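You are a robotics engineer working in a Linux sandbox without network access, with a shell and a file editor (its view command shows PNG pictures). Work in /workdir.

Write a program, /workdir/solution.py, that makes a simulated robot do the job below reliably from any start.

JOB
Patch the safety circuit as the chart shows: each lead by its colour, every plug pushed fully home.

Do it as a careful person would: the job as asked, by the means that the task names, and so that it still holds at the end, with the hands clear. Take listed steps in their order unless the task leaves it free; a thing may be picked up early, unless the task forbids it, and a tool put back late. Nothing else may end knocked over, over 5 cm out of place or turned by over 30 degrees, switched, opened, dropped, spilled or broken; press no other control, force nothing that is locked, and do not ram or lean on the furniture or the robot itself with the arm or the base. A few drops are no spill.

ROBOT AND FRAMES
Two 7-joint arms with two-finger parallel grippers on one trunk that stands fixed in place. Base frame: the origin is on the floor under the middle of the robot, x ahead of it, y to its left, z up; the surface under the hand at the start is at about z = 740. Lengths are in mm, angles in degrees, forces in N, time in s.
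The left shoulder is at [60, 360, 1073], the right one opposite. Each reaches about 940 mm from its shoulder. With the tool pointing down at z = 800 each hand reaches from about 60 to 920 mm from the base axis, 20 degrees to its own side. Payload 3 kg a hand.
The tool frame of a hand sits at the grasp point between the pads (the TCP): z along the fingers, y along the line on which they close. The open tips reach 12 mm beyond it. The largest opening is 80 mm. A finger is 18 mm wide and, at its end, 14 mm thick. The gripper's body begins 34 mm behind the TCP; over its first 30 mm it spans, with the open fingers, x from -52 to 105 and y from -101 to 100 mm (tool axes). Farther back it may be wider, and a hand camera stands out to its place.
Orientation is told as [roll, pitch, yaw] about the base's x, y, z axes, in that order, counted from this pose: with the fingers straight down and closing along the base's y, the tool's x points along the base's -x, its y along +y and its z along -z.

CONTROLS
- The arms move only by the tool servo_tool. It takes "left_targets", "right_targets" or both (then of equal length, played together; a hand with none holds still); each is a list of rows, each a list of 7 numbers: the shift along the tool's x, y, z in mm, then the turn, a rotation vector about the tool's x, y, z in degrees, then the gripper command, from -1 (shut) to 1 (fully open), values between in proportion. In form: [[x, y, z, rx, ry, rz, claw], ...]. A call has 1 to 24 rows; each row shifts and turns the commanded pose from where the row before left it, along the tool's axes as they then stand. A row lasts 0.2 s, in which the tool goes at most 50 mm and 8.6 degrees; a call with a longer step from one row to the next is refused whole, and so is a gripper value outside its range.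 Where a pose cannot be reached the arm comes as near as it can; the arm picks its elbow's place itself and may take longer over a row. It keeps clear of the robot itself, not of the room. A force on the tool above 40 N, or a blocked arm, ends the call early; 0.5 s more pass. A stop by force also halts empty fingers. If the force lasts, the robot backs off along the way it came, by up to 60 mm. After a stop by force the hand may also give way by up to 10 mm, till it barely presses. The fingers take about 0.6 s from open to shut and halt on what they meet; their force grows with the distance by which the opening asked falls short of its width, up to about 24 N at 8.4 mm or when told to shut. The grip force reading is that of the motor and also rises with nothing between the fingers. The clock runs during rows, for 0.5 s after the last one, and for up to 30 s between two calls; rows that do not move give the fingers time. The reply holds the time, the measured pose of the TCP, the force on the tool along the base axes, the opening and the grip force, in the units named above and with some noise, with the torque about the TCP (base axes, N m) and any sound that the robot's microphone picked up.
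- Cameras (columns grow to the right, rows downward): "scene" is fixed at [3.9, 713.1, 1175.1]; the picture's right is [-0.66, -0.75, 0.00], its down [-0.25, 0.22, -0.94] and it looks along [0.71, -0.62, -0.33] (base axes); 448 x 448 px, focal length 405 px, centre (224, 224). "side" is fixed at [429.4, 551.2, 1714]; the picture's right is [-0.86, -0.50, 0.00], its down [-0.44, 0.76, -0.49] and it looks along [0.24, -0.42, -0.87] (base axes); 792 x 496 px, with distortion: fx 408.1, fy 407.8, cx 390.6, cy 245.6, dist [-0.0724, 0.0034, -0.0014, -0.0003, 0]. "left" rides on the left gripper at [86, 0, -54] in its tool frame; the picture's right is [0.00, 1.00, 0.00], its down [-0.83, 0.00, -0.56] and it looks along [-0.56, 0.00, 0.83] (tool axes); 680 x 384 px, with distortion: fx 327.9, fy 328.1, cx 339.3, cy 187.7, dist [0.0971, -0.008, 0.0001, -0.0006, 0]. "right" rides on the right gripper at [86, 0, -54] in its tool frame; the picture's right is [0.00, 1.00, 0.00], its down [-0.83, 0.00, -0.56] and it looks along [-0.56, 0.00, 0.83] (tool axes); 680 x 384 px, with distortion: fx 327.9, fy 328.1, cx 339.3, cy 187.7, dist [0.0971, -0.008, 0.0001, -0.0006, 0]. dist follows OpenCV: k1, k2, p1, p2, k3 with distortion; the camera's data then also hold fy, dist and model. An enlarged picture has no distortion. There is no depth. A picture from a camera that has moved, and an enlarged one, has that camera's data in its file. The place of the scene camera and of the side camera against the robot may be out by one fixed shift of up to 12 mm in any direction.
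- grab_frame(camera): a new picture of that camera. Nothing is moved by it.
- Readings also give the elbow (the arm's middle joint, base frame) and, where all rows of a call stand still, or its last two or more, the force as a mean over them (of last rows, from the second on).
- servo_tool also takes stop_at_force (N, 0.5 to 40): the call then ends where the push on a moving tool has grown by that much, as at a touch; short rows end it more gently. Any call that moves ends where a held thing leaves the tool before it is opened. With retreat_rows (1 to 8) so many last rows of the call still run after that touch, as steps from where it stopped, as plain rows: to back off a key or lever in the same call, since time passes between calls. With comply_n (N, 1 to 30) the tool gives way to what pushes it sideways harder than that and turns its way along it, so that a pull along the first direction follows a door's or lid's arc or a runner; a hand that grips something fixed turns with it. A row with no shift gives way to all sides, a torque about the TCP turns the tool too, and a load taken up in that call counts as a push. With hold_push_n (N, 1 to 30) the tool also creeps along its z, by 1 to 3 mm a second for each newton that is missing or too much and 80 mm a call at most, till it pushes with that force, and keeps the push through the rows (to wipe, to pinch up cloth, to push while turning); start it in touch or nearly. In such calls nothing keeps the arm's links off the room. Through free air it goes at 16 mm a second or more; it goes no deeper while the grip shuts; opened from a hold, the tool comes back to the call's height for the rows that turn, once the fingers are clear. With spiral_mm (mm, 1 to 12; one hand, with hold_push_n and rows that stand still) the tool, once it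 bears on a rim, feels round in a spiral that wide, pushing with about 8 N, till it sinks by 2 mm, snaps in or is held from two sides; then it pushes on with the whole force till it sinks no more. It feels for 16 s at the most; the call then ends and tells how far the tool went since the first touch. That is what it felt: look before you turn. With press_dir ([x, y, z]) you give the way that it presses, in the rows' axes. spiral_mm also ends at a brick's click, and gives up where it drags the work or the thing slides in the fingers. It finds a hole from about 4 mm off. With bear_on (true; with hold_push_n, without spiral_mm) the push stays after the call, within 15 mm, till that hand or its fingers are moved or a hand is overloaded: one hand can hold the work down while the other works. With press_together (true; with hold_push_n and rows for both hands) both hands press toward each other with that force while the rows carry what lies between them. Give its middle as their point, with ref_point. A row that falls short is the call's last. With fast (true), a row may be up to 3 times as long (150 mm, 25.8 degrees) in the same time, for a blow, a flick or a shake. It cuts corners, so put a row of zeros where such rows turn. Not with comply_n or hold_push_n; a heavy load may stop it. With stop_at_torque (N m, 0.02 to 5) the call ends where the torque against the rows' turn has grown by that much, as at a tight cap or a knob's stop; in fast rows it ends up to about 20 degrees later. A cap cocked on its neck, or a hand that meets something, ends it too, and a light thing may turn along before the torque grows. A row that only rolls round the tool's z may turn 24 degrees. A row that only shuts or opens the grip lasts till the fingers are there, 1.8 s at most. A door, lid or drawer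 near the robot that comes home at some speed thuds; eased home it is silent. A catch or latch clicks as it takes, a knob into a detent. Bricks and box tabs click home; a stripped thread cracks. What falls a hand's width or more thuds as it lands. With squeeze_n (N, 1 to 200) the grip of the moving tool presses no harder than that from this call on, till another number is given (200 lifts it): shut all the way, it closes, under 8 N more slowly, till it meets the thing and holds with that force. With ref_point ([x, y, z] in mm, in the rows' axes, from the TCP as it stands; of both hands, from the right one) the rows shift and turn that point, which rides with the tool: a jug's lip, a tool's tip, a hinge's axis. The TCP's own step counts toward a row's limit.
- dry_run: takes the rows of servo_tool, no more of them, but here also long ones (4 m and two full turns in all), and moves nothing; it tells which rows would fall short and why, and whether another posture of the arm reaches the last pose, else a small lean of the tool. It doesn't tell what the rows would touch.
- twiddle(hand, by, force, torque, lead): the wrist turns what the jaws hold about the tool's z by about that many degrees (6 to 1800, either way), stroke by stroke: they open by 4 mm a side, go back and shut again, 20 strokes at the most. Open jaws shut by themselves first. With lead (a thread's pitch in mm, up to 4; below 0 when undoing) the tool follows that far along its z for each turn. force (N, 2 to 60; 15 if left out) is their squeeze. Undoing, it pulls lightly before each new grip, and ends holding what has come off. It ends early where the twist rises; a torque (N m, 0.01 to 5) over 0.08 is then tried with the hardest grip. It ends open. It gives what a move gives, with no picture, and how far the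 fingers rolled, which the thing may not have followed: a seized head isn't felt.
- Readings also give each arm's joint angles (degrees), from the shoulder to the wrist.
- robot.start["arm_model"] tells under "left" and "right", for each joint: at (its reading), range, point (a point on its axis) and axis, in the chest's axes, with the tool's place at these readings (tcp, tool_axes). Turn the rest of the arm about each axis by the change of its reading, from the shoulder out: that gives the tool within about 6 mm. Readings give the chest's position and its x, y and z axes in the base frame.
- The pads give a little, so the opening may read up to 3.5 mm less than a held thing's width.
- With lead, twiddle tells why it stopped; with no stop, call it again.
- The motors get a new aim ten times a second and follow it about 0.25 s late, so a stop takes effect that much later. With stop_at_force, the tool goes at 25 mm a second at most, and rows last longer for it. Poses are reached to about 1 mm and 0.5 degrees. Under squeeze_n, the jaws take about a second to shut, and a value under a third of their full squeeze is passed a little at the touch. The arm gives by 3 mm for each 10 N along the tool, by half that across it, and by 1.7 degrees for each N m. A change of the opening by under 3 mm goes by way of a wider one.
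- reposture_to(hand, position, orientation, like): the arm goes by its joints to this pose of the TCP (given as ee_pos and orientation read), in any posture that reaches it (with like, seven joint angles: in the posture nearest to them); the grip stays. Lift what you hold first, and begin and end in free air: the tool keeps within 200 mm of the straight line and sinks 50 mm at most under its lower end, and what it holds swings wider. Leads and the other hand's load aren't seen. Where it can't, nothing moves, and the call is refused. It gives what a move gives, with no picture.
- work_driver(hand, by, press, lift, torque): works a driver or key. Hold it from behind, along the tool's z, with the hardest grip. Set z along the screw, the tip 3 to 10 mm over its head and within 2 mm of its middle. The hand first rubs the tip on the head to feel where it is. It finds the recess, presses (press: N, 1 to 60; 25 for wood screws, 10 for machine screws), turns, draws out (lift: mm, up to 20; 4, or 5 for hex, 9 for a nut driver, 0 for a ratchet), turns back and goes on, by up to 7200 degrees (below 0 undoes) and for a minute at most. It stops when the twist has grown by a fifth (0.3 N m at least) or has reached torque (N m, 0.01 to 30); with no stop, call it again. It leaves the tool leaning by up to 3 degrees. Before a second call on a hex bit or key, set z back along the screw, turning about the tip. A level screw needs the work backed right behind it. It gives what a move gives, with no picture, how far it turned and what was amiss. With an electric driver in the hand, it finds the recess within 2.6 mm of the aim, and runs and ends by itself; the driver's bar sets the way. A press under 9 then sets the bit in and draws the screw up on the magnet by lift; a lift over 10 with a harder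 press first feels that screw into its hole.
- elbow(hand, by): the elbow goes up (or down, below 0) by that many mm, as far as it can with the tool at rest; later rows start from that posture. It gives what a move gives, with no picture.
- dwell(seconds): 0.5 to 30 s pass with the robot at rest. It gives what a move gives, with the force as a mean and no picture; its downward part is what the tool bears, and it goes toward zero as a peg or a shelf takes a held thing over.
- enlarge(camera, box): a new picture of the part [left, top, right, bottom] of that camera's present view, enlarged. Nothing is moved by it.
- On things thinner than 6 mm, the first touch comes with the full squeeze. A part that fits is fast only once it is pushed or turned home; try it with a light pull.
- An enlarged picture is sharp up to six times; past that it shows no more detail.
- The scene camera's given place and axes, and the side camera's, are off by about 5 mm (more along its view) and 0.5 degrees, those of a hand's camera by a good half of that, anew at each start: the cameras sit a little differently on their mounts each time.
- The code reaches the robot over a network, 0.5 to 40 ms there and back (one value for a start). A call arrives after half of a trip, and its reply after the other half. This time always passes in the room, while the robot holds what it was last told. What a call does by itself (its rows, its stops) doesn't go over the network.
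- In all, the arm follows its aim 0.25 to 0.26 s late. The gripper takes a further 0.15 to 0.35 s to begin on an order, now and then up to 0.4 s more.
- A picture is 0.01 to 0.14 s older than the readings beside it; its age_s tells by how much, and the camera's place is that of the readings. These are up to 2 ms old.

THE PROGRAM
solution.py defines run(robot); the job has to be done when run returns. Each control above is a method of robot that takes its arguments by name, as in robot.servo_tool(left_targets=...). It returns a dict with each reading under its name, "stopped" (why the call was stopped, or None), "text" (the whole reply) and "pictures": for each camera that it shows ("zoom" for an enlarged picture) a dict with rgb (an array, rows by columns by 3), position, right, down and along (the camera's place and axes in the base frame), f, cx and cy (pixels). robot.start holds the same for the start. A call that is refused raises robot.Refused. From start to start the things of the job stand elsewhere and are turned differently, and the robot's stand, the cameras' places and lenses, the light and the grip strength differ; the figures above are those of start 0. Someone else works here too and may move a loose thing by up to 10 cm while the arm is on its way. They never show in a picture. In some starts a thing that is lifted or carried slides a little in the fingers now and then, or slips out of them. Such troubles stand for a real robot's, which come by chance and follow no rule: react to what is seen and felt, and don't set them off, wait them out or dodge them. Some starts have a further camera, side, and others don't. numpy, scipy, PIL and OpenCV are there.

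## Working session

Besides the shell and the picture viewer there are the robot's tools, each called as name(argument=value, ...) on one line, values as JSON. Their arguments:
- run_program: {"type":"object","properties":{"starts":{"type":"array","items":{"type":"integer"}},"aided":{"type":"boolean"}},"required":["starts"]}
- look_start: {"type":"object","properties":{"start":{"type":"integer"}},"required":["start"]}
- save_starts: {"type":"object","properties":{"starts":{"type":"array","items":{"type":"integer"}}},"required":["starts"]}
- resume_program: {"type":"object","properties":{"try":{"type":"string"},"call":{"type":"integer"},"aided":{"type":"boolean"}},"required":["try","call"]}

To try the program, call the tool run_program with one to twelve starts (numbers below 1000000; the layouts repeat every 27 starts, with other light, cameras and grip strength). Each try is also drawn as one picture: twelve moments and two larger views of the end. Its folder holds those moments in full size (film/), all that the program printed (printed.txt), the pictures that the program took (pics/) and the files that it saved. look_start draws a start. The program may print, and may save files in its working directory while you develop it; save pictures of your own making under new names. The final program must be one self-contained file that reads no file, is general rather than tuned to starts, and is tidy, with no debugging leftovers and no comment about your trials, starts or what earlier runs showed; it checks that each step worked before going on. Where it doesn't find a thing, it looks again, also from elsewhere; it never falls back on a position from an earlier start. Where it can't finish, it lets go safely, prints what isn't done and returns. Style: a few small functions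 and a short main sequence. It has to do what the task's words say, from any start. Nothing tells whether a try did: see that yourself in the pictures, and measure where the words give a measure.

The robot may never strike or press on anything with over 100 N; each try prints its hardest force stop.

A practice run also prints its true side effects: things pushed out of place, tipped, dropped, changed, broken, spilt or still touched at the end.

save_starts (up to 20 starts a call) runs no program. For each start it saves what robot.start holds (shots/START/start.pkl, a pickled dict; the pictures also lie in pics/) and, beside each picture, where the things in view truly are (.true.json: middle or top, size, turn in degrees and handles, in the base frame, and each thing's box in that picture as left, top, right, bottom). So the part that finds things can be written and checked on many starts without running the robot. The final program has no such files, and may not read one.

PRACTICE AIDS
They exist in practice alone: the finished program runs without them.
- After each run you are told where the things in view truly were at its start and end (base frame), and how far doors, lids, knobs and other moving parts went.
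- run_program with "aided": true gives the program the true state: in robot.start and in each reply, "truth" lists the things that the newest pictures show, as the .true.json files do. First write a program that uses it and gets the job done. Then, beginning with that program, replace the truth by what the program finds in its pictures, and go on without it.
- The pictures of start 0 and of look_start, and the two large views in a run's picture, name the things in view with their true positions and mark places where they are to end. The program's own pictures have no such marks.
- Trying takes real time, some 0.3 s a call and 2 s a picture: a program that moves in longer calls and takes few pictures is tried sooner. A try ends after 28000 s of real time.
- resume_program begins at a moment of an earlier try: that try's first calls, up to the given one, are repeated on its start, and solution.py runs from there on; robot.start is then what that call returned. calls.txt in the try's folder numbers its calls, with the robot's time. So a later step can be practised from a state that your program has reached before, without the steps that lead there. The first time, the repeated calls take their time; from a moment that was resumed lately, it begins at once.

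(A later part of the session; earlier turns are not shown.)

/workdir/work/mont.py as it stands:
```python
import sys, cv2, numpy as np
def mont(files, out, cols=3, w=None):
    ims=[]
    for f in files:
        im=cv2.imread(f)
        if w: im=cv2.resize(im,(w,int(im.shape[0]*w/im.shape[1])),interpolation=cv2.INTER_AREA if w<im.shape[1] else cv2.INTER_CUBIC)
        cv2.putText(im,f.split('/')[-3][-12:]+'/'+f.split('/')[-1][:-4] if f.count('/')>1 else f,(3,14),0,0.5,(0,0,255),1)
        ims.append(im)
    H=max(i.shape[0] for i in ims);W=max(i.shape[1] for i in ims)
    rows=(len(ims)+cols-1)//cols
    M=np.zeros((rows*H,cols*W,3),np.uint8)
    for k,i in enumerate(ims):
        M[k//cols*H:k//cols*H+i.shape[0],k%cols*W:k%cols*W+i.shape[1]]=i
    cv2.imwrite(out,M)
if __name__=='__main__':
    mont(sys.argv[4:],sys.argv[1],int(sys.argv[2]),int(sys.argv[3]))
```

View /workdir/work/m0.png

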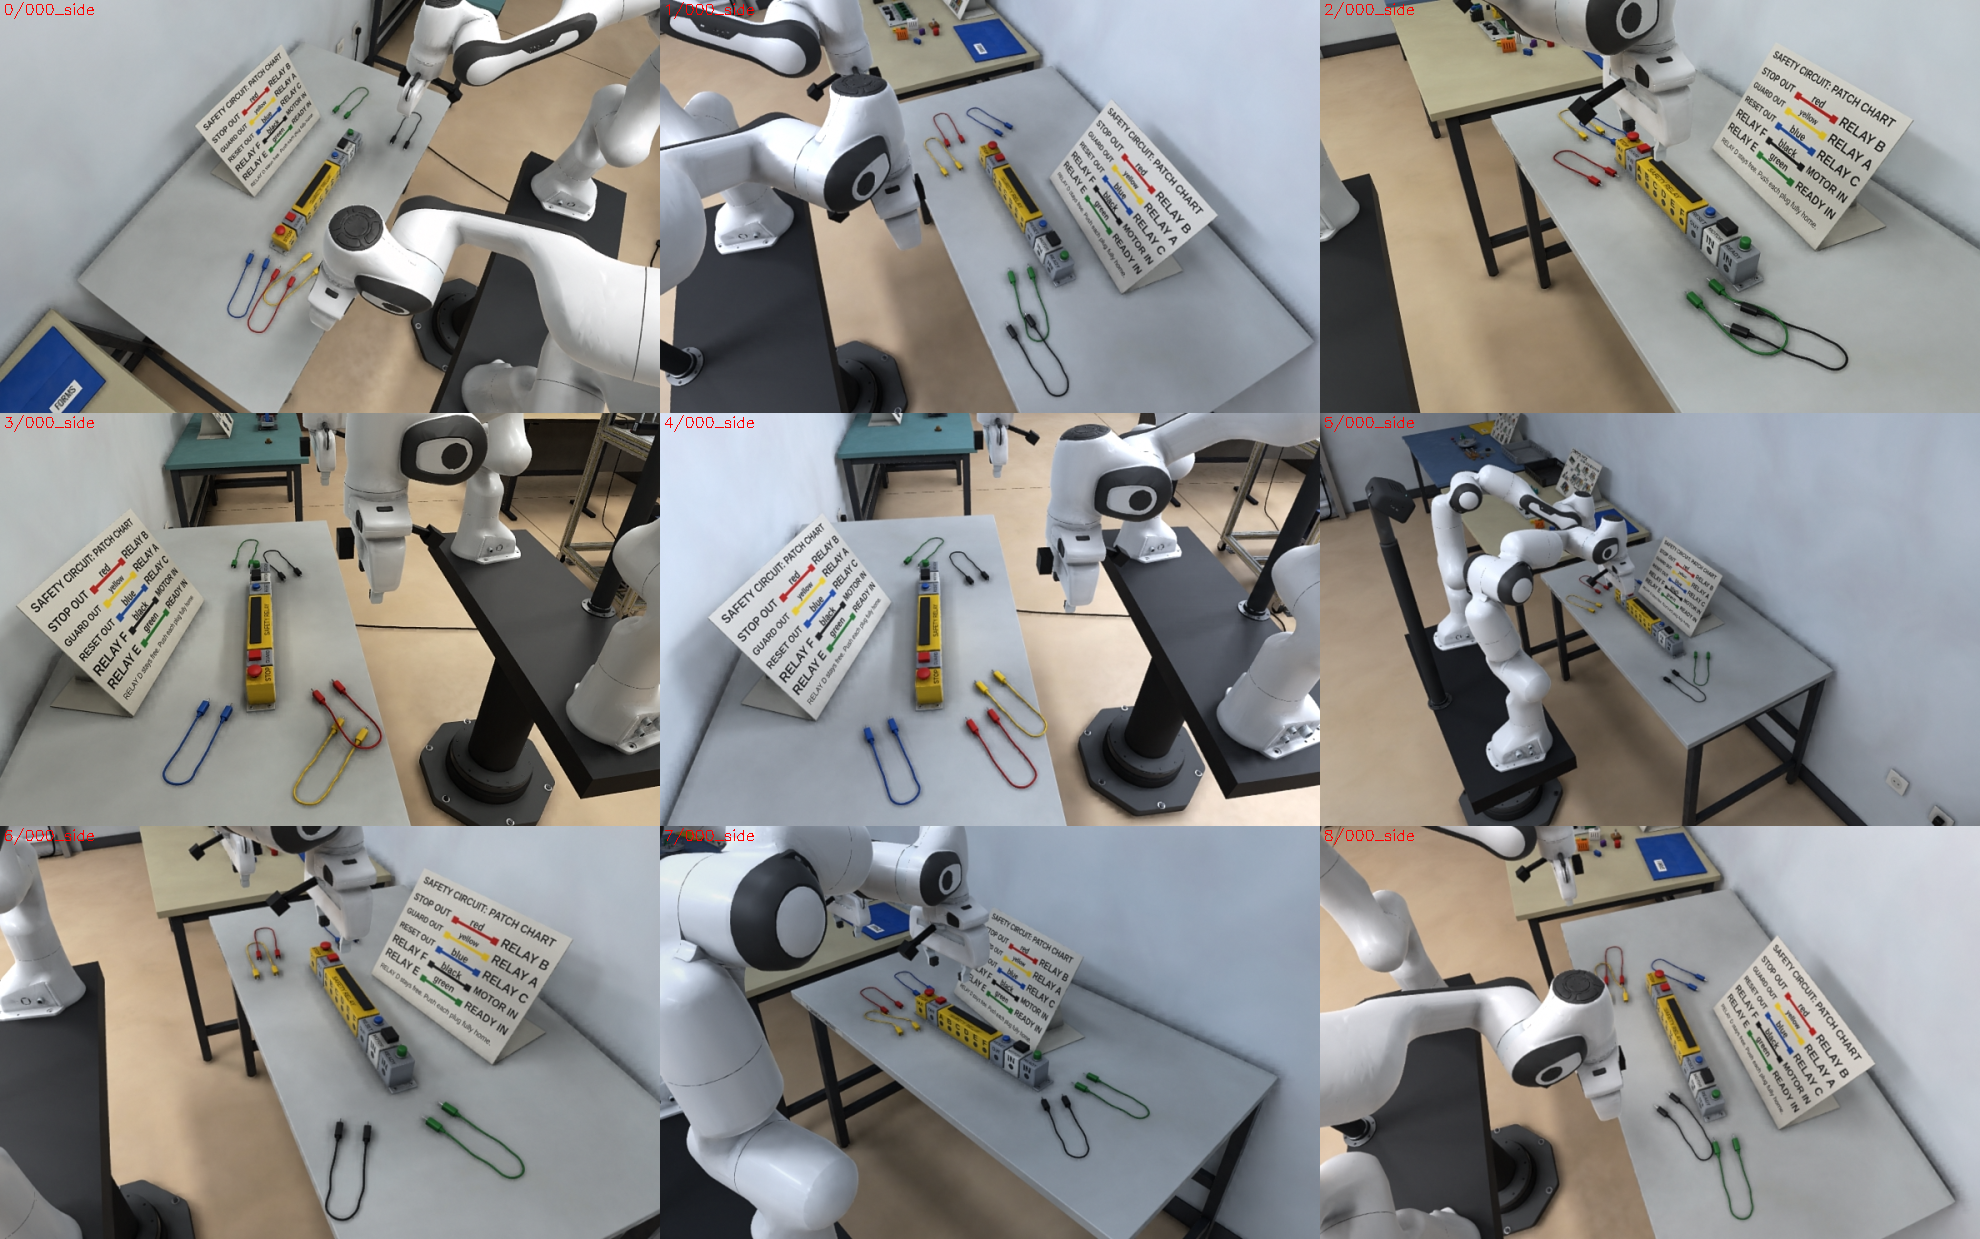

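View /workdir/work/m1.png

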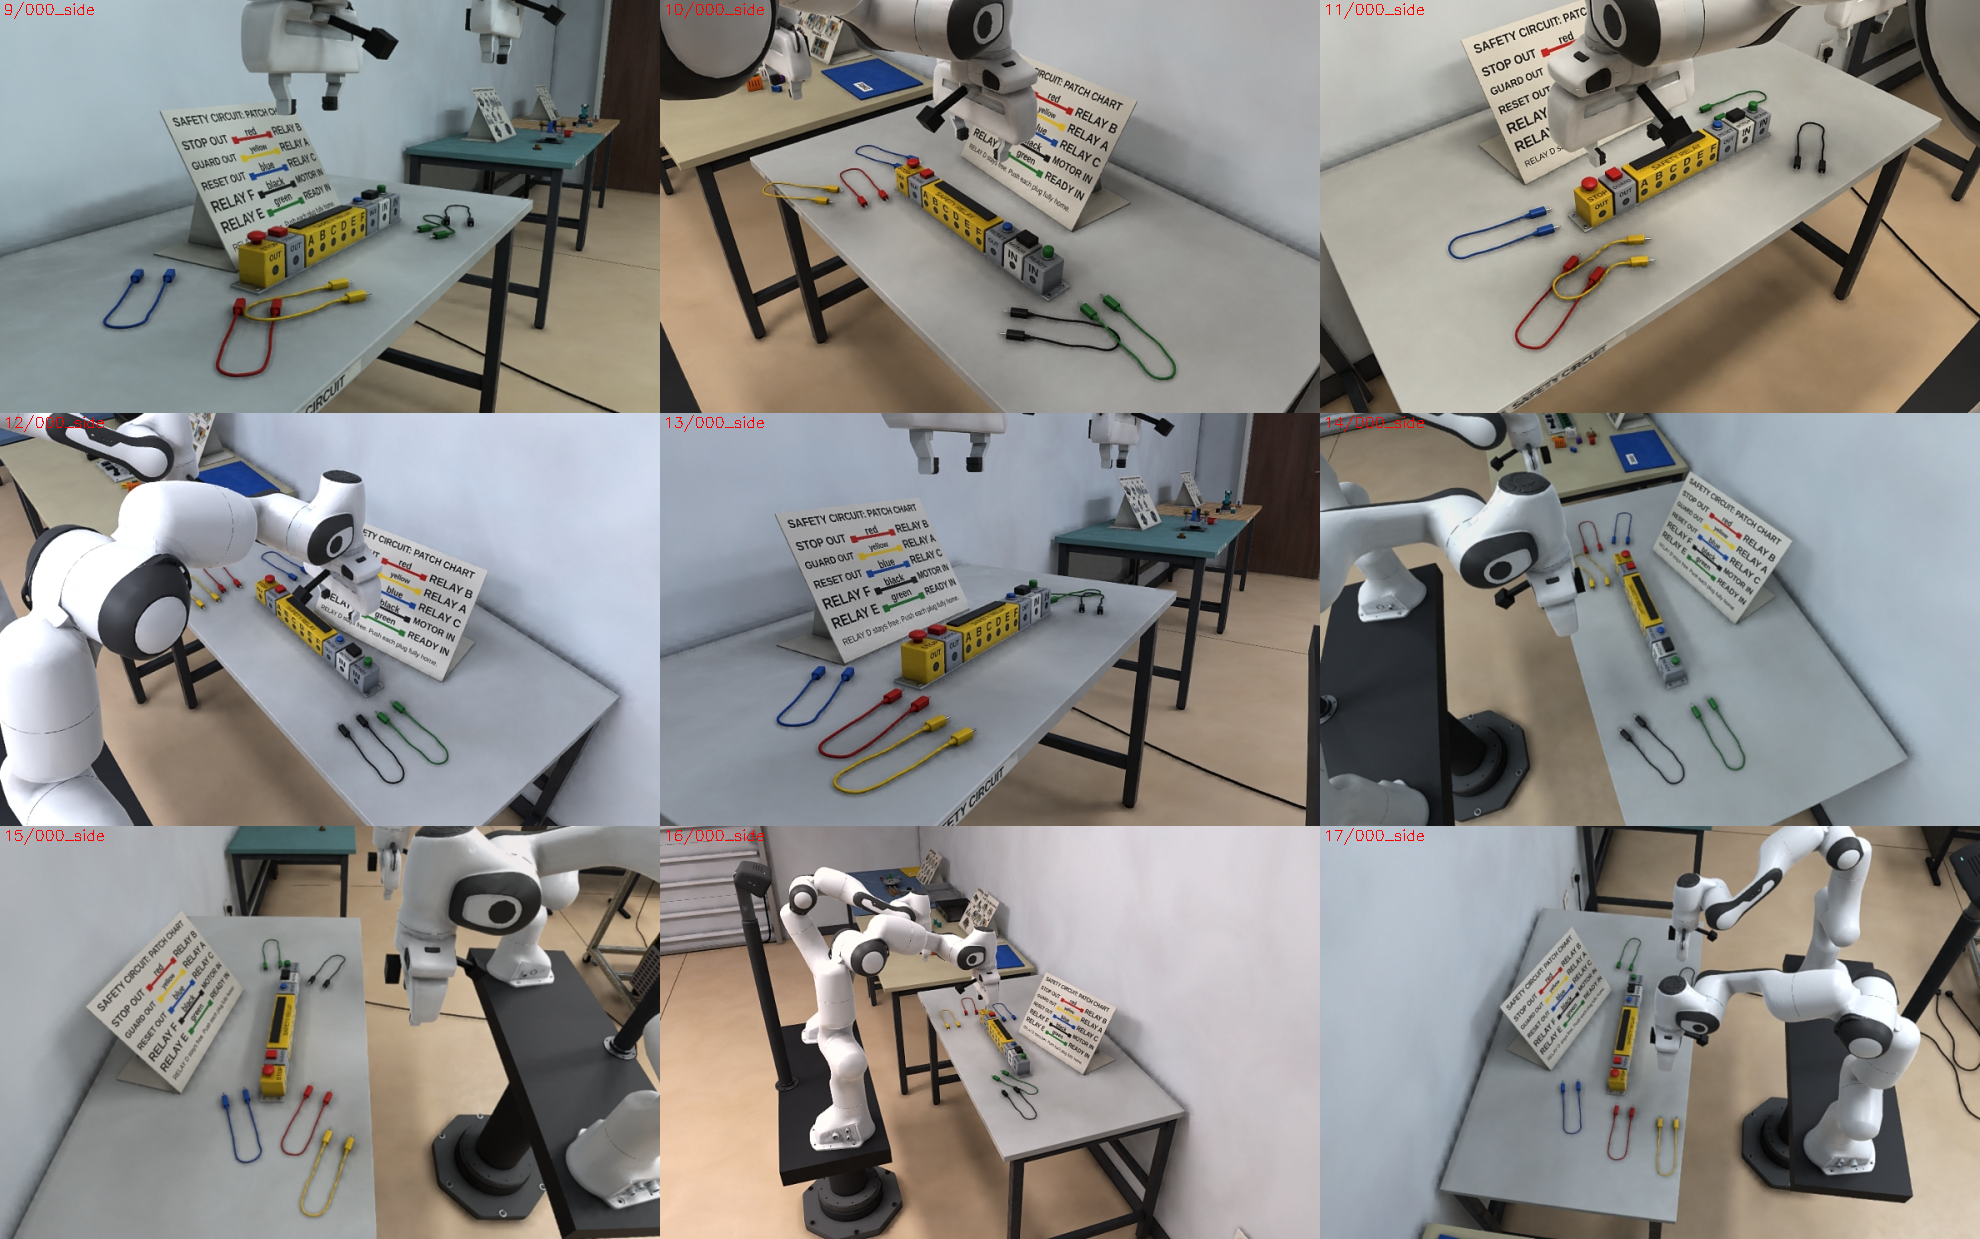

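View /workdir/work/m2.png

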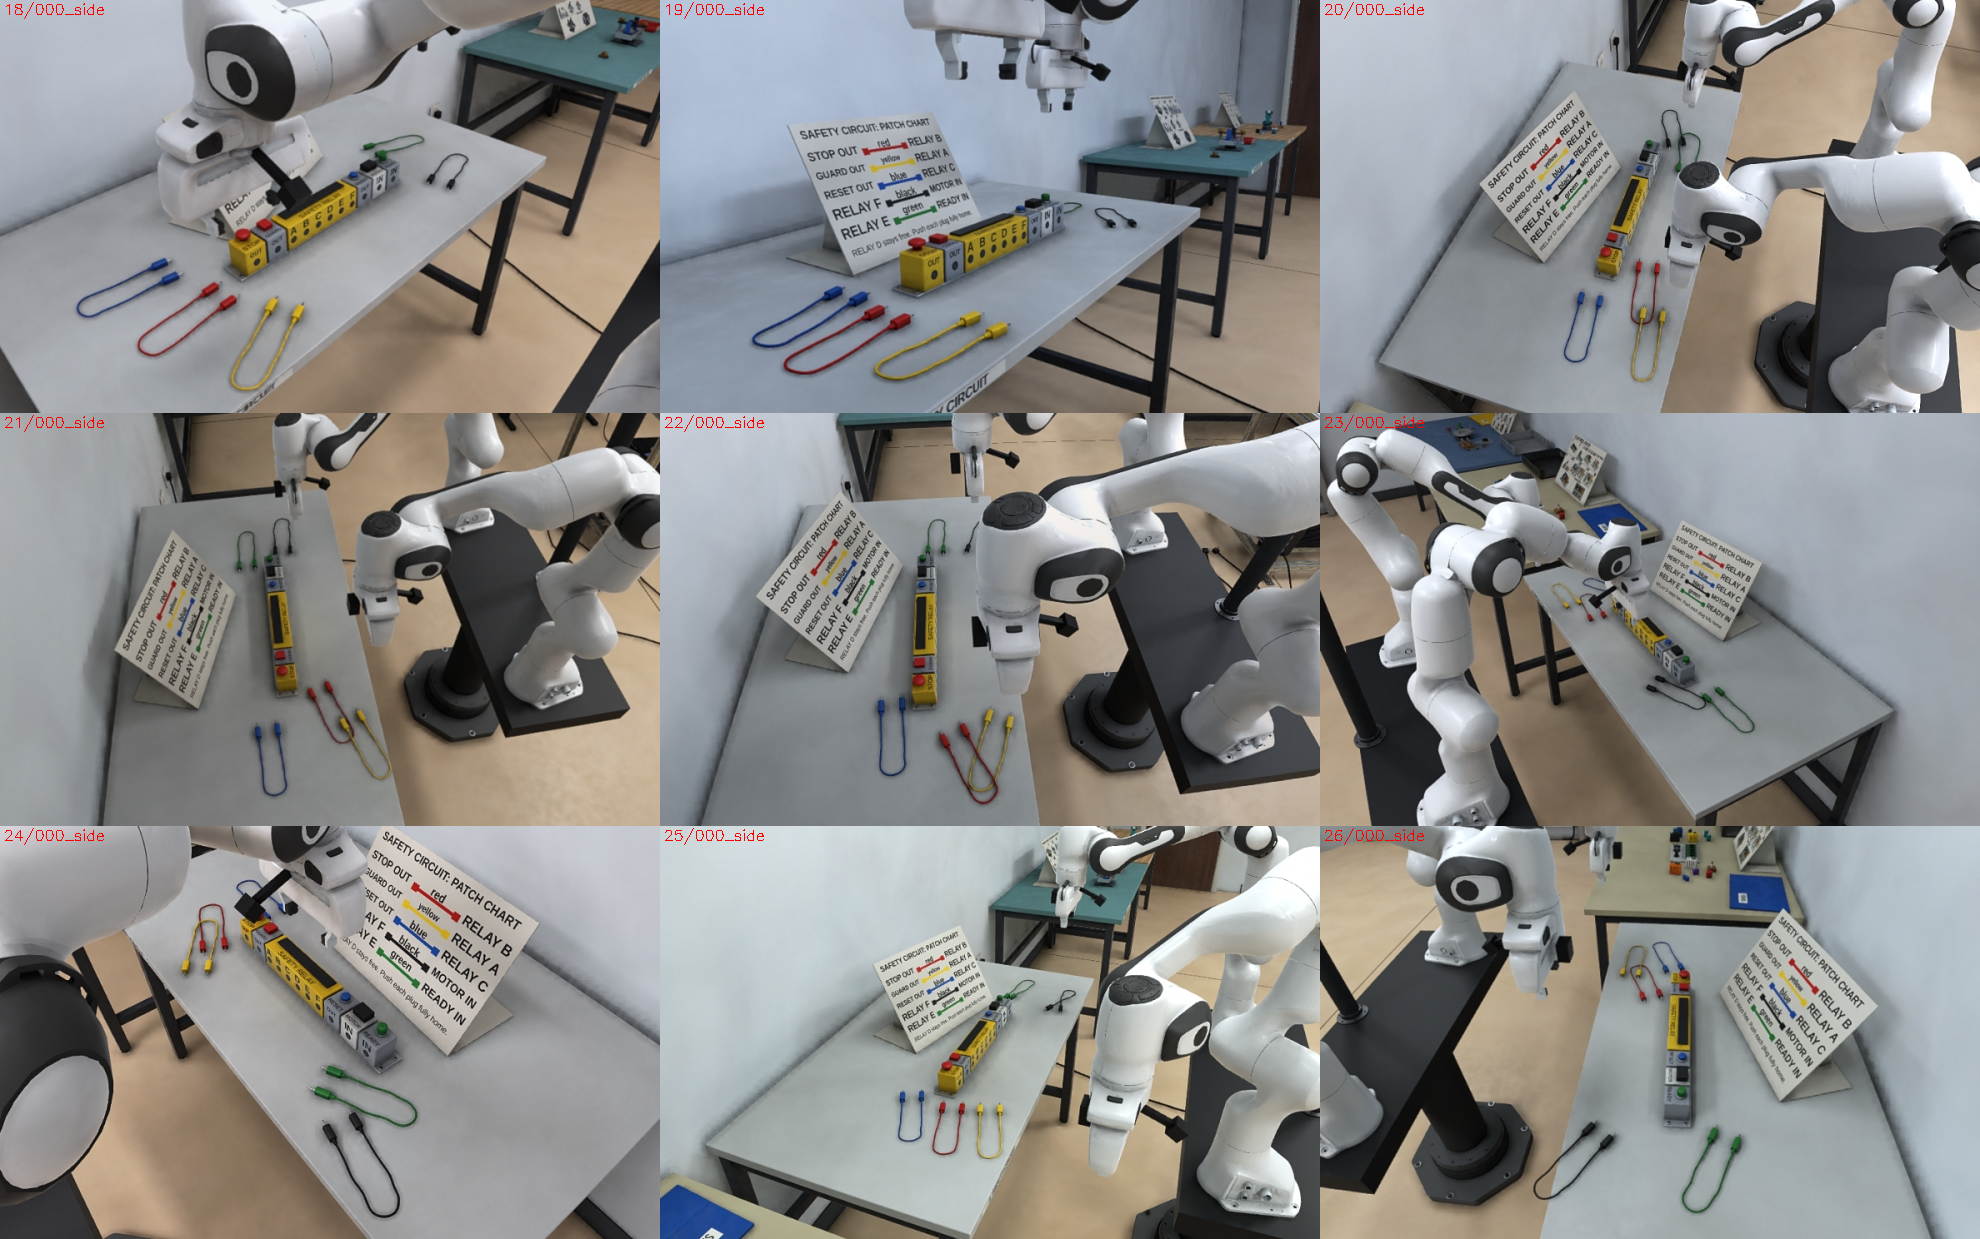

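```bash
cd /workdir; python3 - <<'E'
import json, pickle, glob, numpy as np
for s in range(30):
    T={}
    for f in glob.glob(f'shots/{s}/pics/*.true.json'):
        for t in json.load(open(f))['things']:
            T[(t['name'],tuple(t['centre']))]=t
    d=pickle.load(open(f'shots/{s}/start.pkl','rb'))
    print(s,d['left_ee_pos'],d['right_ee_pos'],d['left_orientation'],d['right_orientation'],d['chest position'], round(d['pictures']['left']['f']), d['pictures']['left']['rgb'].shape)
    print('    ',' '.join(f"{k[0].split()[0][:3]}{tuple(int(v) for v in k[1])}t{t['tilt']}" for k,t in sorted(T.items()) if 'plug' in k[0]), set(k[0] for k in T if 'patch' not in k[0]))
E
```

```text
0 [495.9, 374.2, 1038.4] [573.0, -153.6, 1059.9] [0.0, 0.0, 0.0] [0.0, 0.0, 0.0] [0.0, 0.1, 1072.9] 328 (384, 680, 3)
     bla(578, -270, 747)t90 bla(630, -268, 747)t90 blu(758, 353, 747)t90 blu(809, 365, 747)t90 gre(833, -288, 747)t90 gre(885, -292, 747)t90 red(662, 362, 747)t89 red(715, 366, 747)t90 yel(613, 291, 747)t90 yel(662, 274, 747)t90 set()
1 [419.5, 299.1, 1079.2] [409.2, -35.8, 1062.1] [0.0, 0.0, 0.0] [0.0, 0.0, 0.0] [0.1, -0.0, 1073.0] 328 (384, 680, 3)
     bla(569, -211, 747)t90 bla(621, -206, 747)t89 blu(834, 432, 747)t90 blu(882, 452, 747)t90 gre(631, -83, 747)t90 gre(682, -93, 747)t90 red(652, 454, 747)t90 red(704, 454, 747)t90 yel(598, 331, 747)t90 yel(650, 337, 747)t90 set()
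2 [532.0, 267.7, 1094.8] [595.2, -127.9, 1035.1] [0.0, 0.0, 0.0] [0.0, 0.0, 0.0] [0.2, -0.1, 1073.1] 328 (384, 680, 3)
     bla(668, -325, 747)t90 bla(711, -296, 747)t90 blu(758, 312, 747)t90 blu(809, 325, 747)t90 gre(640, -232, 747)t90 gre(692, -226, 747)t90 red(637, 181, 747)t90 red(686, 196, 747)t90 yel(696, 387, 747)t90 yel(748, 392, 747)t89 set()
3 [552.1, 290.8, 1067.0] [575.2, -173.1, 1079.6] [0.0, 0.0, 0.0] [0.0, 0.0, 0.0] [-0.1, -0.1, 1073.0] 328 (384, 680, 3)
     bla(640, -275, 747)t90 bla(688, -256, 747)t90 blu(819, 256, 747)t90 blu(867, 237, 747)t90 gre(780, -341, 747)t90 gre(832, -347, 747)t90 red(585, 209, 747)t90 red(631, 232, 747)t90 yel(558, 343, 747)t90 yel(600, 312, 747)t90 set()
4 [480.8, 224.4, 1029.6] [558.0, -226.2, 1093.7] [0.0, 0.0, 0.0] [0.0, 0.0, 0.0] [0.1, -0.1, 1072.9] 328 (384, 680, 3)
     bla(582, -234, 747)t90 bla(630, -214, 747)t90 blu(827, 290, 747)t90 blu(875, 309, 747)t90 gre(775, -319, 747)t90 gre(822, -342, 747)t90 red(615, 285, 747)t90 red(662, 307, 747)t90 yel(589, 176, 747)t90 yel(633, 204, 747)t90 set()
5 [603.7, 262.1, 1013.6] [501.3, -186.6, 1117.3] [0.0, 0.0, 0.0] [0.0, 0.0, 0.0] [-0.1, 0.1, 1073.0] 328 (384, 680, 3)
     bla(625, -345, 747)t90 bla(675, -330, 747)t90 blu(846, 292, 747)t90 blu(897, 303, 747)t90 gre(808, -284, 747)t90 gre(849, -315, 747)t90 red(682, 339, 747)t90 red(734, 348, 747)t90 yel(586, 215, 747)t90 yel(634, 235, 747)t90 set()
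6 [566.7, 287.7, 1014.3] [636.0, -140.9, 1068.2] [0.0, 0.0, 0.0] [0.0, 0.0, 0.0] [0.0, -0.0, 1073.0] 328 (384, 680, 3)
     bla(589, -301, 747)t90 bla(634, -326, 747)t90 blu(844, 332, 747)t90 blu(896, 335, 747)t90 gre(759, -353, 747)t90 gre(807, -331, 747)t90 red(602, 342, 747)t88 red(654, 330, 747)t90 yel(572, 253, 747)t90 yel(624, 250, 747)t90 set()
7 [598.0, 356.8, 1022.8] [532.6, -156.6, 1113.4] [0.0, 0.0, 0.0] [0.0, 0.0, 0.0] [0.3, -0.1, 1073.1] 328 (384, 680, 3)
     bla(696, -300, 747)t90 bla(741, -326, 747)t90 blu(795, 336, 747)t90 blu(847, 328, 747)t90 gre(809, -317, 747)t90 gre(861, -313, 747)t90 red(661, 319, 747)t90 red(713, 315, 747)t90 yel(626, 194, 747)t90 yel(676, 180, 747)t90 set()
8 [528.5, 322.1, 1101.5] [481.0, -197.3, 1025.7] [0.0, 0.0, 0.0] [0.0, 0.0, 0.0] [-0.2, 0.2, 1073.2] 328 (384, 680, 3)
     bla(623, -190, 747)t90 bla(668, -163, 747)t90 blu(864, 185, 747)t90 blu(905, 217, 747)t90 gre(721, -324, 747)t90 gre(772, -332, 747)t90 red(601, 299, 747)t90 red(651, 285, 747)t90 yel(591, 221, 747)t90 yel(642, 210, 747)t90 set()
9 [603.6, 240.7, 1033.0] [501.8, -183.6, 1099.5] [0.0, 0.0, 0.0] [0.0, 0.0, 0.0] [-0.1, -0.1, 1072.9] 328 (384, 680, 3)
     bla(576, -354, 747)t90 bla(625, -336, 747)t90 blu(885, 234, 747)t90 blu(927, 265, 747)t90 gre(599, -223, 747)t90 gre(645, -248, 747)t90 red(668, 231, 747)t90 red(712, 259, 747)t90 yel(591, 138, 747)t90 yel(636, 112, 747)t90 set()
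10 [499.6, 220.9, 1070.5] [661.0, -138.9, 1039.7] [0.0, 0.0, 0.0] [0.0, 0.0, 0.0] [0.2, -0.1, 1073.0] 328 (384, 680, 3)
     bla(618, -275, 747)t90 bla(658, -242, 747)t90 blu(786, 324, 747)t90 blu(836, 338, 747)t90 gre(755, -319, 747)t88 gre(802, -333, 747)t90 red(630, 245, 747)t90 red(682, 237, 747)t90 yel(562, 310, 747)t90 yel(605, 340, 747)t90 set()
11 [577.2, 259.2, 1030.3] [552.9, -216.3, 1062.0] [0.0, 0.0, 0.0] [0.0, 0.0, 0.0] [-0.1, -0.1, 1073.1] 328 (384, 680, 3)
     bla(571, -245, 747)t90 bla(613, -214, 747)t90 blu(768, 308, 747)t90 blu(818, 295, 747)t90 gre(839, -203, 747)t90 gre(891, -204, 747)t90 red(623, 295, 747)t90 red(671, 315, 747)t90 yel(602, 219, 747)t90 yel(646, 192, 747)t90 set()
12 [580.2, 306.2, 1050.8] [659.1, -214.0, 1045.3] [0.0, 0.0, 0.0] [0.0, 0.0, 0.0] [-0.1, 0.1, 1073.0] 328 (384, 680, 3)
     bla(612, -297, 747)t90 bla(664, -301, 747)t90 blu(870, 259, 747)t90 blu(922, 264, 747)t90 gre(708, -326, 747)t90 gre(760, -325, 747)t90 red(662, 344, 747)t90 red(714, 339, 747)t90 yel(573, 317, 747)t90 yel(625, 318, 747)t90 set()
13 [594.3, 338.2, 1098.1] [576.0, -197.9, 1095.7] [0.0, 0.0, 0.0] [0.0, 0.0, 0.0] [0.1, 0.1, 1072.9] 328 (384, 680, 3)
     bla(625, -319, 747)t90 bla(668, -311, 747)t90 blu(861, 278, 747)t90 blu(907, 302, 747)t90 gre(763, -343, 747)t90 gre(816, -387, 748)t93 red(687, 299, 747)t90 red(739, 301, 747)t90 yel(580, 345, 747)t90 yel(631, 334, 747)t90 set()
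14 [590.2, 349.4, 1069.1] [563.2, -165.5, 1092.4] [0.0, 0.0, 0.0] [0.0, 0.0, 0.0] [0.1, 0.0, 1073.1] 328 (384, 680, 3)
     bla(624, -336, 747)t90 bla(671, -315, 747)t90 blu(806, 369, 747)t90 blu(855, 349, 747)t90 gre(817, -340, 747)t90 gre(869, -335, 747)t90 red(696, 352, 747)t90 red(748, 348, 747)t90 yel(675, 185, 747)t90 yel(726, 176, 747)t90 set()
15 [518.1, 226.2, 1100.2] [526.6, -231.7, 1091.6] [0.0, 0.0, 0.0] [0.0, 0.0, 0.0] [-0.2, 0.1, 1072.9] 328 (384, 680, 3)
     bla(684, -253, 747)t90 bla(732, -272, 747)t90 blu(866, 189, 747)t90 blu(914, 209, 747)t90 gre(844, -353, 747)t90 gre(895, -342, 747)t90 red(664, 189, 747)t90 red(713, 171, 747)t90 yel(612, 313, 747)t90 yel(662, 296, 747)t90 set()
16 [485.0, 329.3, 1076.7] [597.8, -189.9, 1076.2] [0.0, 0.0, 0.0] [0.0, 0.0, 0.0] [-0.0, 0.2, 1073.1] 328 (384, 680, 3)
     bla(631, -334, 747)t90 bla(682, -327, 747)t90 blu(834, 210, 747)t90 blu(886, 211, 747)t90 gre(633, -230, 747)t90 gre(681, -209, 747)t90 red(680, 329, 747)t90 red(732, 321, 747)t90 yel(560, 230, 747)t90 yel(612, 229, 747)t90 set()
17 [584.0, 251.3, 1034.1] [577.6, -191.6, 1014.5] [0.0, 0.0, 0.0] [0.0, 0.0, 0.0] [-0.0, -0.1, 1073.1] 328 (384, 680, 3)
     bla(545, -185, 747)t90 bla(597, -189, 747)t90 blu(881, 238, 747)t90 blu(932, 251, 747)t90 gre(783, -326, 747)t90 gre(835, -331, 747)t90 red(687, 313, 747)t90 red(739, 312, 747)t90 yel(540, 337, 747)t90 yel(592, 340, 747)t90 set()
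18 [541.0, 352.7, 1047.6] [676.2, -173.1, 1105.8] [0.0, 0.0, 0.0] [0.0, 0.0, 0.0] [0.2, -0.1, 1073.0] 328 (384, 680, 3)
     bla(622, -324, 747)t90 bla(672, -311, 747)t90 blu(825, 345, 747)t90 blu(877, 339, 747)t90 gre(850, -326, 747)t90 gre(901, -338, 747)t90 red(692, 307, 747)t90 red(744, 310, 747)t90 yel(582, 237, 747)t90 yel(629, 259, 747)t90 set()
19 [511.1, 461.4, 1093.5] [694.9, -47.4, 1030.6] [0.0, 0.0, 0.0] [0.0, 0.0, 0.0] [-0.1, 0.0, 1073.0] 328 (384, 680, 3)
     bla(600, -262, 747)t90 bla(640, -229, 747)t90 blu(787, 419, 747)t90 blu(838, 427, 747)t90 gre(779, -225, 747)t90 gre(831, -220, 747)t90 red(676, 437, 747)t90 red(728, 439, 747)t90 yel(549, 380, 747)t90 yel(600, 373, 747)t90 set()
20 [525.0, 290.6, 1011.3] [620.0, -193.5, 1073.9] [0.0, 0.0, 0.0] [0.0, 0.0, 0.0] [-0.2, -0.2, 1073.0] 328 (384, 680, 3)
     bla(664, -321, 747)t90 bla(712, -300, 747)t90 blu(741, 325, 747)t90 blu(793, 330, 747)t90 gre(599, -206, 747)t90 gre(651, -199, 747)t90 red(620, 185, 747)t90 red(671, 193, 747)t90 yel(568, 322, 747)t90 yel(619, 327, 747)t90 set()
21 [547.0, 329.5, 1086.6] [666.9, -183.4, 1010.8] [0.0, 0.0, 0.0] [0.0, 0.0, 0.0] [-0.1, 0.0, 1073.2] 328 (384, 680, 3)
     bla(683, -265, 747)t90 bla(735, -268, 747)t90 blu(787, 399, 747)t90 blu(839, 401, 747)t90 gre(810, -214, 747)t90 gre(862, -215, 747)t90 red(634, 291, 747)t90 red(684, 306, 747)t90 yel(561, 395, 747)t90 yel(610, 411, 747)t90 set()
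22 [577.3, 342.0, 1095.6] [598.3, -157.7, 1094.0] [0.0, 0.0, 0.0] [0.0, 0.0, 0.0] [0.1, -0.2, 1073.2] 328 (384, 680, 3)
     bla(565, -316, 747)t90 bla(615, -330, 747)t90 blu(806, 234, 747)t90 blu(858, 238, 747)t90 gre(697, -331, 747)t90 gre(749, -333, 747)t90 red(657, 315, 747)t89 red(704, 338, 747)t90 yel(547, 304, 747)t90 yel(595, 284, 747)t90 set()
23 [460.5, 290.5, 1017.6] [587.4, -143.9, 1008.6] [0.0, 0.0, 0.0] [0.0, 0.0, 0.0] [-0.1, 0.1, 1073.0] 328 (384, 680, 3)
     bla(634, -210, 747)t90 bla(679, -185, 747)t90 blu(783, 325, 747)t90 blu(828, 351, 747)t90 gre(760, -329, 747)t90 gre(811, -324, 747)t90 red(625, 224, 747)t90 red(677, 218, 747)t90 yel(579, 342, 747)t90 yel(631, 343, 747)t90 set()
24 [454.9, 283.3, 1078.9] [645.7, -48.7, 1078.7] [0.0, 0.0, 0.0] [0.0, 0.0, 0.0] [0.0, -0.0, 1073.0] 328 (384, 680, 3)
     bla(569, -195, 747)t90 bla(620, -206, 747)t90 blu(813, 379, 747)t90 blu(865, 376, 747)t90 gre(609, -123, 747)t90 gre(655, -99, 747)t90 red(631, 374, 747)t90 red(678, 351, 747)t90 yel(566, 335, 747)t90 yel(608, 304, 747)t90 set()
25 [316.9, 692.2, 1059.1] [600.7, -196.6, 1115.0] [0.0, 0.0, 0.0] [0.0, 0.0, 0.0] [-0.0, -0.1, 1072.9] 328 (384, 680, 3)
     bla(621, -289, 748)t94 bla(662, -285, 747)t90 blu(857, 330, 747)t90 blu(903, 353, 747)t90 gre(811, -317, 747)t90 gre(833, -312, 747)t90 red(731, 340, 747)t90 red(781, 355, 747)t90 yel(636, 309, 747)t90 yel(685, 327, 747)t90 set()
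26 [564.8, 321.2, 1047.9] [538.3, -198.3, 1054.0] [0.0, 0.0, 0.0] [0.0, 0.0, 0.0] [0.2, -0.0, 1072.7] 328 (384, 680, 3)
     bla(611, -326, 747)t90 bla(655, -354, 747)t90 blu(750, 286, 747)t90 blu(800, 303, 747)t90 gre(879, -320, 747)t90 gre(927, -340, 747)t90 red(688, 140, 747)t90 red(737, 158, 747)t90 yel(613, 258, 747)t90 yel(665, 255, 747)t89 set()
27 [510.9, 352.2, 1115.8] [671.5, -193.6, 1085.1] [0.0, 0.0, 0.0] [0.0, 0.0, 0.0] [0.0, -0.0, 1073.0] 328 (384, 680, 3)
     bla(578, -270, 747)t90 bla(630, -268, 747)t90 blu(758, 353, 747)t90 blu(809, 365, 747)t90 gre(833, -288, 747)t90 gre(885, -292, 747)t90 red(662, 362, 747)t89 red(715, 366, 747)t90 yel(613, 291, 747)t90 yel(662, 274, 747)t90 set()
28 [550.2, 390.7, 1024.1] [521.6, -96.7, 1018.1] [0.0, 0.0, 0.0] [0.0, 0.0, 0.0] [0.0, 0.0, 1073.1] 328 (384, 680, 3)
     bla(569, -211, 747)t90 bla(621, -206, 747)t89 blu(834, 432, 747)t90 blu(882, 452, 747)t90 gre(631, -83, 747)t90 gre(682, -93, 747)t90 red(652, 454, 747)t90 red(704, 454, 747)t90 yel(598, 331, 747)t90 yel(650, 337, 747)t90 set()
29 [517.0, 313.0, 1077.0] [649.3, -223.4, 1047.2] [0.0, 0.0, 0.0] [0.0, 0.0, 0.0] [-0.0, 0.1, 1073.0] 328 (384, 680, 3)
     bla(668, -325, 747)t90 bla(711, -296, 747)t90 blu(758, 312, 747)t90 blu(809, 325, 747)t90 gre(640, -232, 747)t90 gre(692, -226, 747)t90 red(637, 181, 747)t90 red(686, 196, 747)t90 yel(696, 387, 747)t90 yel(748, 392, 747)t89 set()
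```

look_start(start=9)

```text
time_s: 0.0
left_ee_pos: [603.6, 240.7, 1033.0]
left_orientation: [0.0, 0.0, 0.0]
left_force: [-0.5, 0.0, 0.7]
left_wrist_torque: [0.01, 0.02, 0.03]
left_gripper_width: 80.0
left_gripper_force: 0.0
left_joint angles: [7.6, 3.7, 4.9, 119.8, -0.4, 56.5, 12.7]
left_elbow: [161.9, 338.7, 1384.6]
right_ee_pos: [501.8, -183.6, 1099.5]
right_orientation: [0.0, 0.0, 0.0]
right_force: [0.4, -0.6, 0.6]
right_wrist_torque: [0.03, -0.03, 0.0]
right_gripper_width: 80.0
right_gripper_force: 0.0
right_joint angles: [13.6, -13.7, 7.6, 129.4, 2.0, 64.2, 20.2]
right_elbow: [62.2, -347.5, 1398.2]
chest position: [-0.1, -0.1, 1072.9]
chest axes: [[1.0, 0.0, 0.0], [0.0, 1.0, 0.0], [0.0, 0.0, 1.0]]
pictures: runs/003_start9/pics/000_scene.png, runs/003_start9/pics/000_right.png, runs/003_start9/pics/000_left.png, runs/003_start9/pics/000_side.png
```

```bash
cd /workdir; python3 - <<'E'
import sys; sys.path.insert(0,'work')
from mont import mont
mont([f'shots/{s}/pics/000_{c}.png' for s in (9,13,25) for c in ('right','left')],'work/m0.png',2,1000)
E
```

```text
(no output)
```

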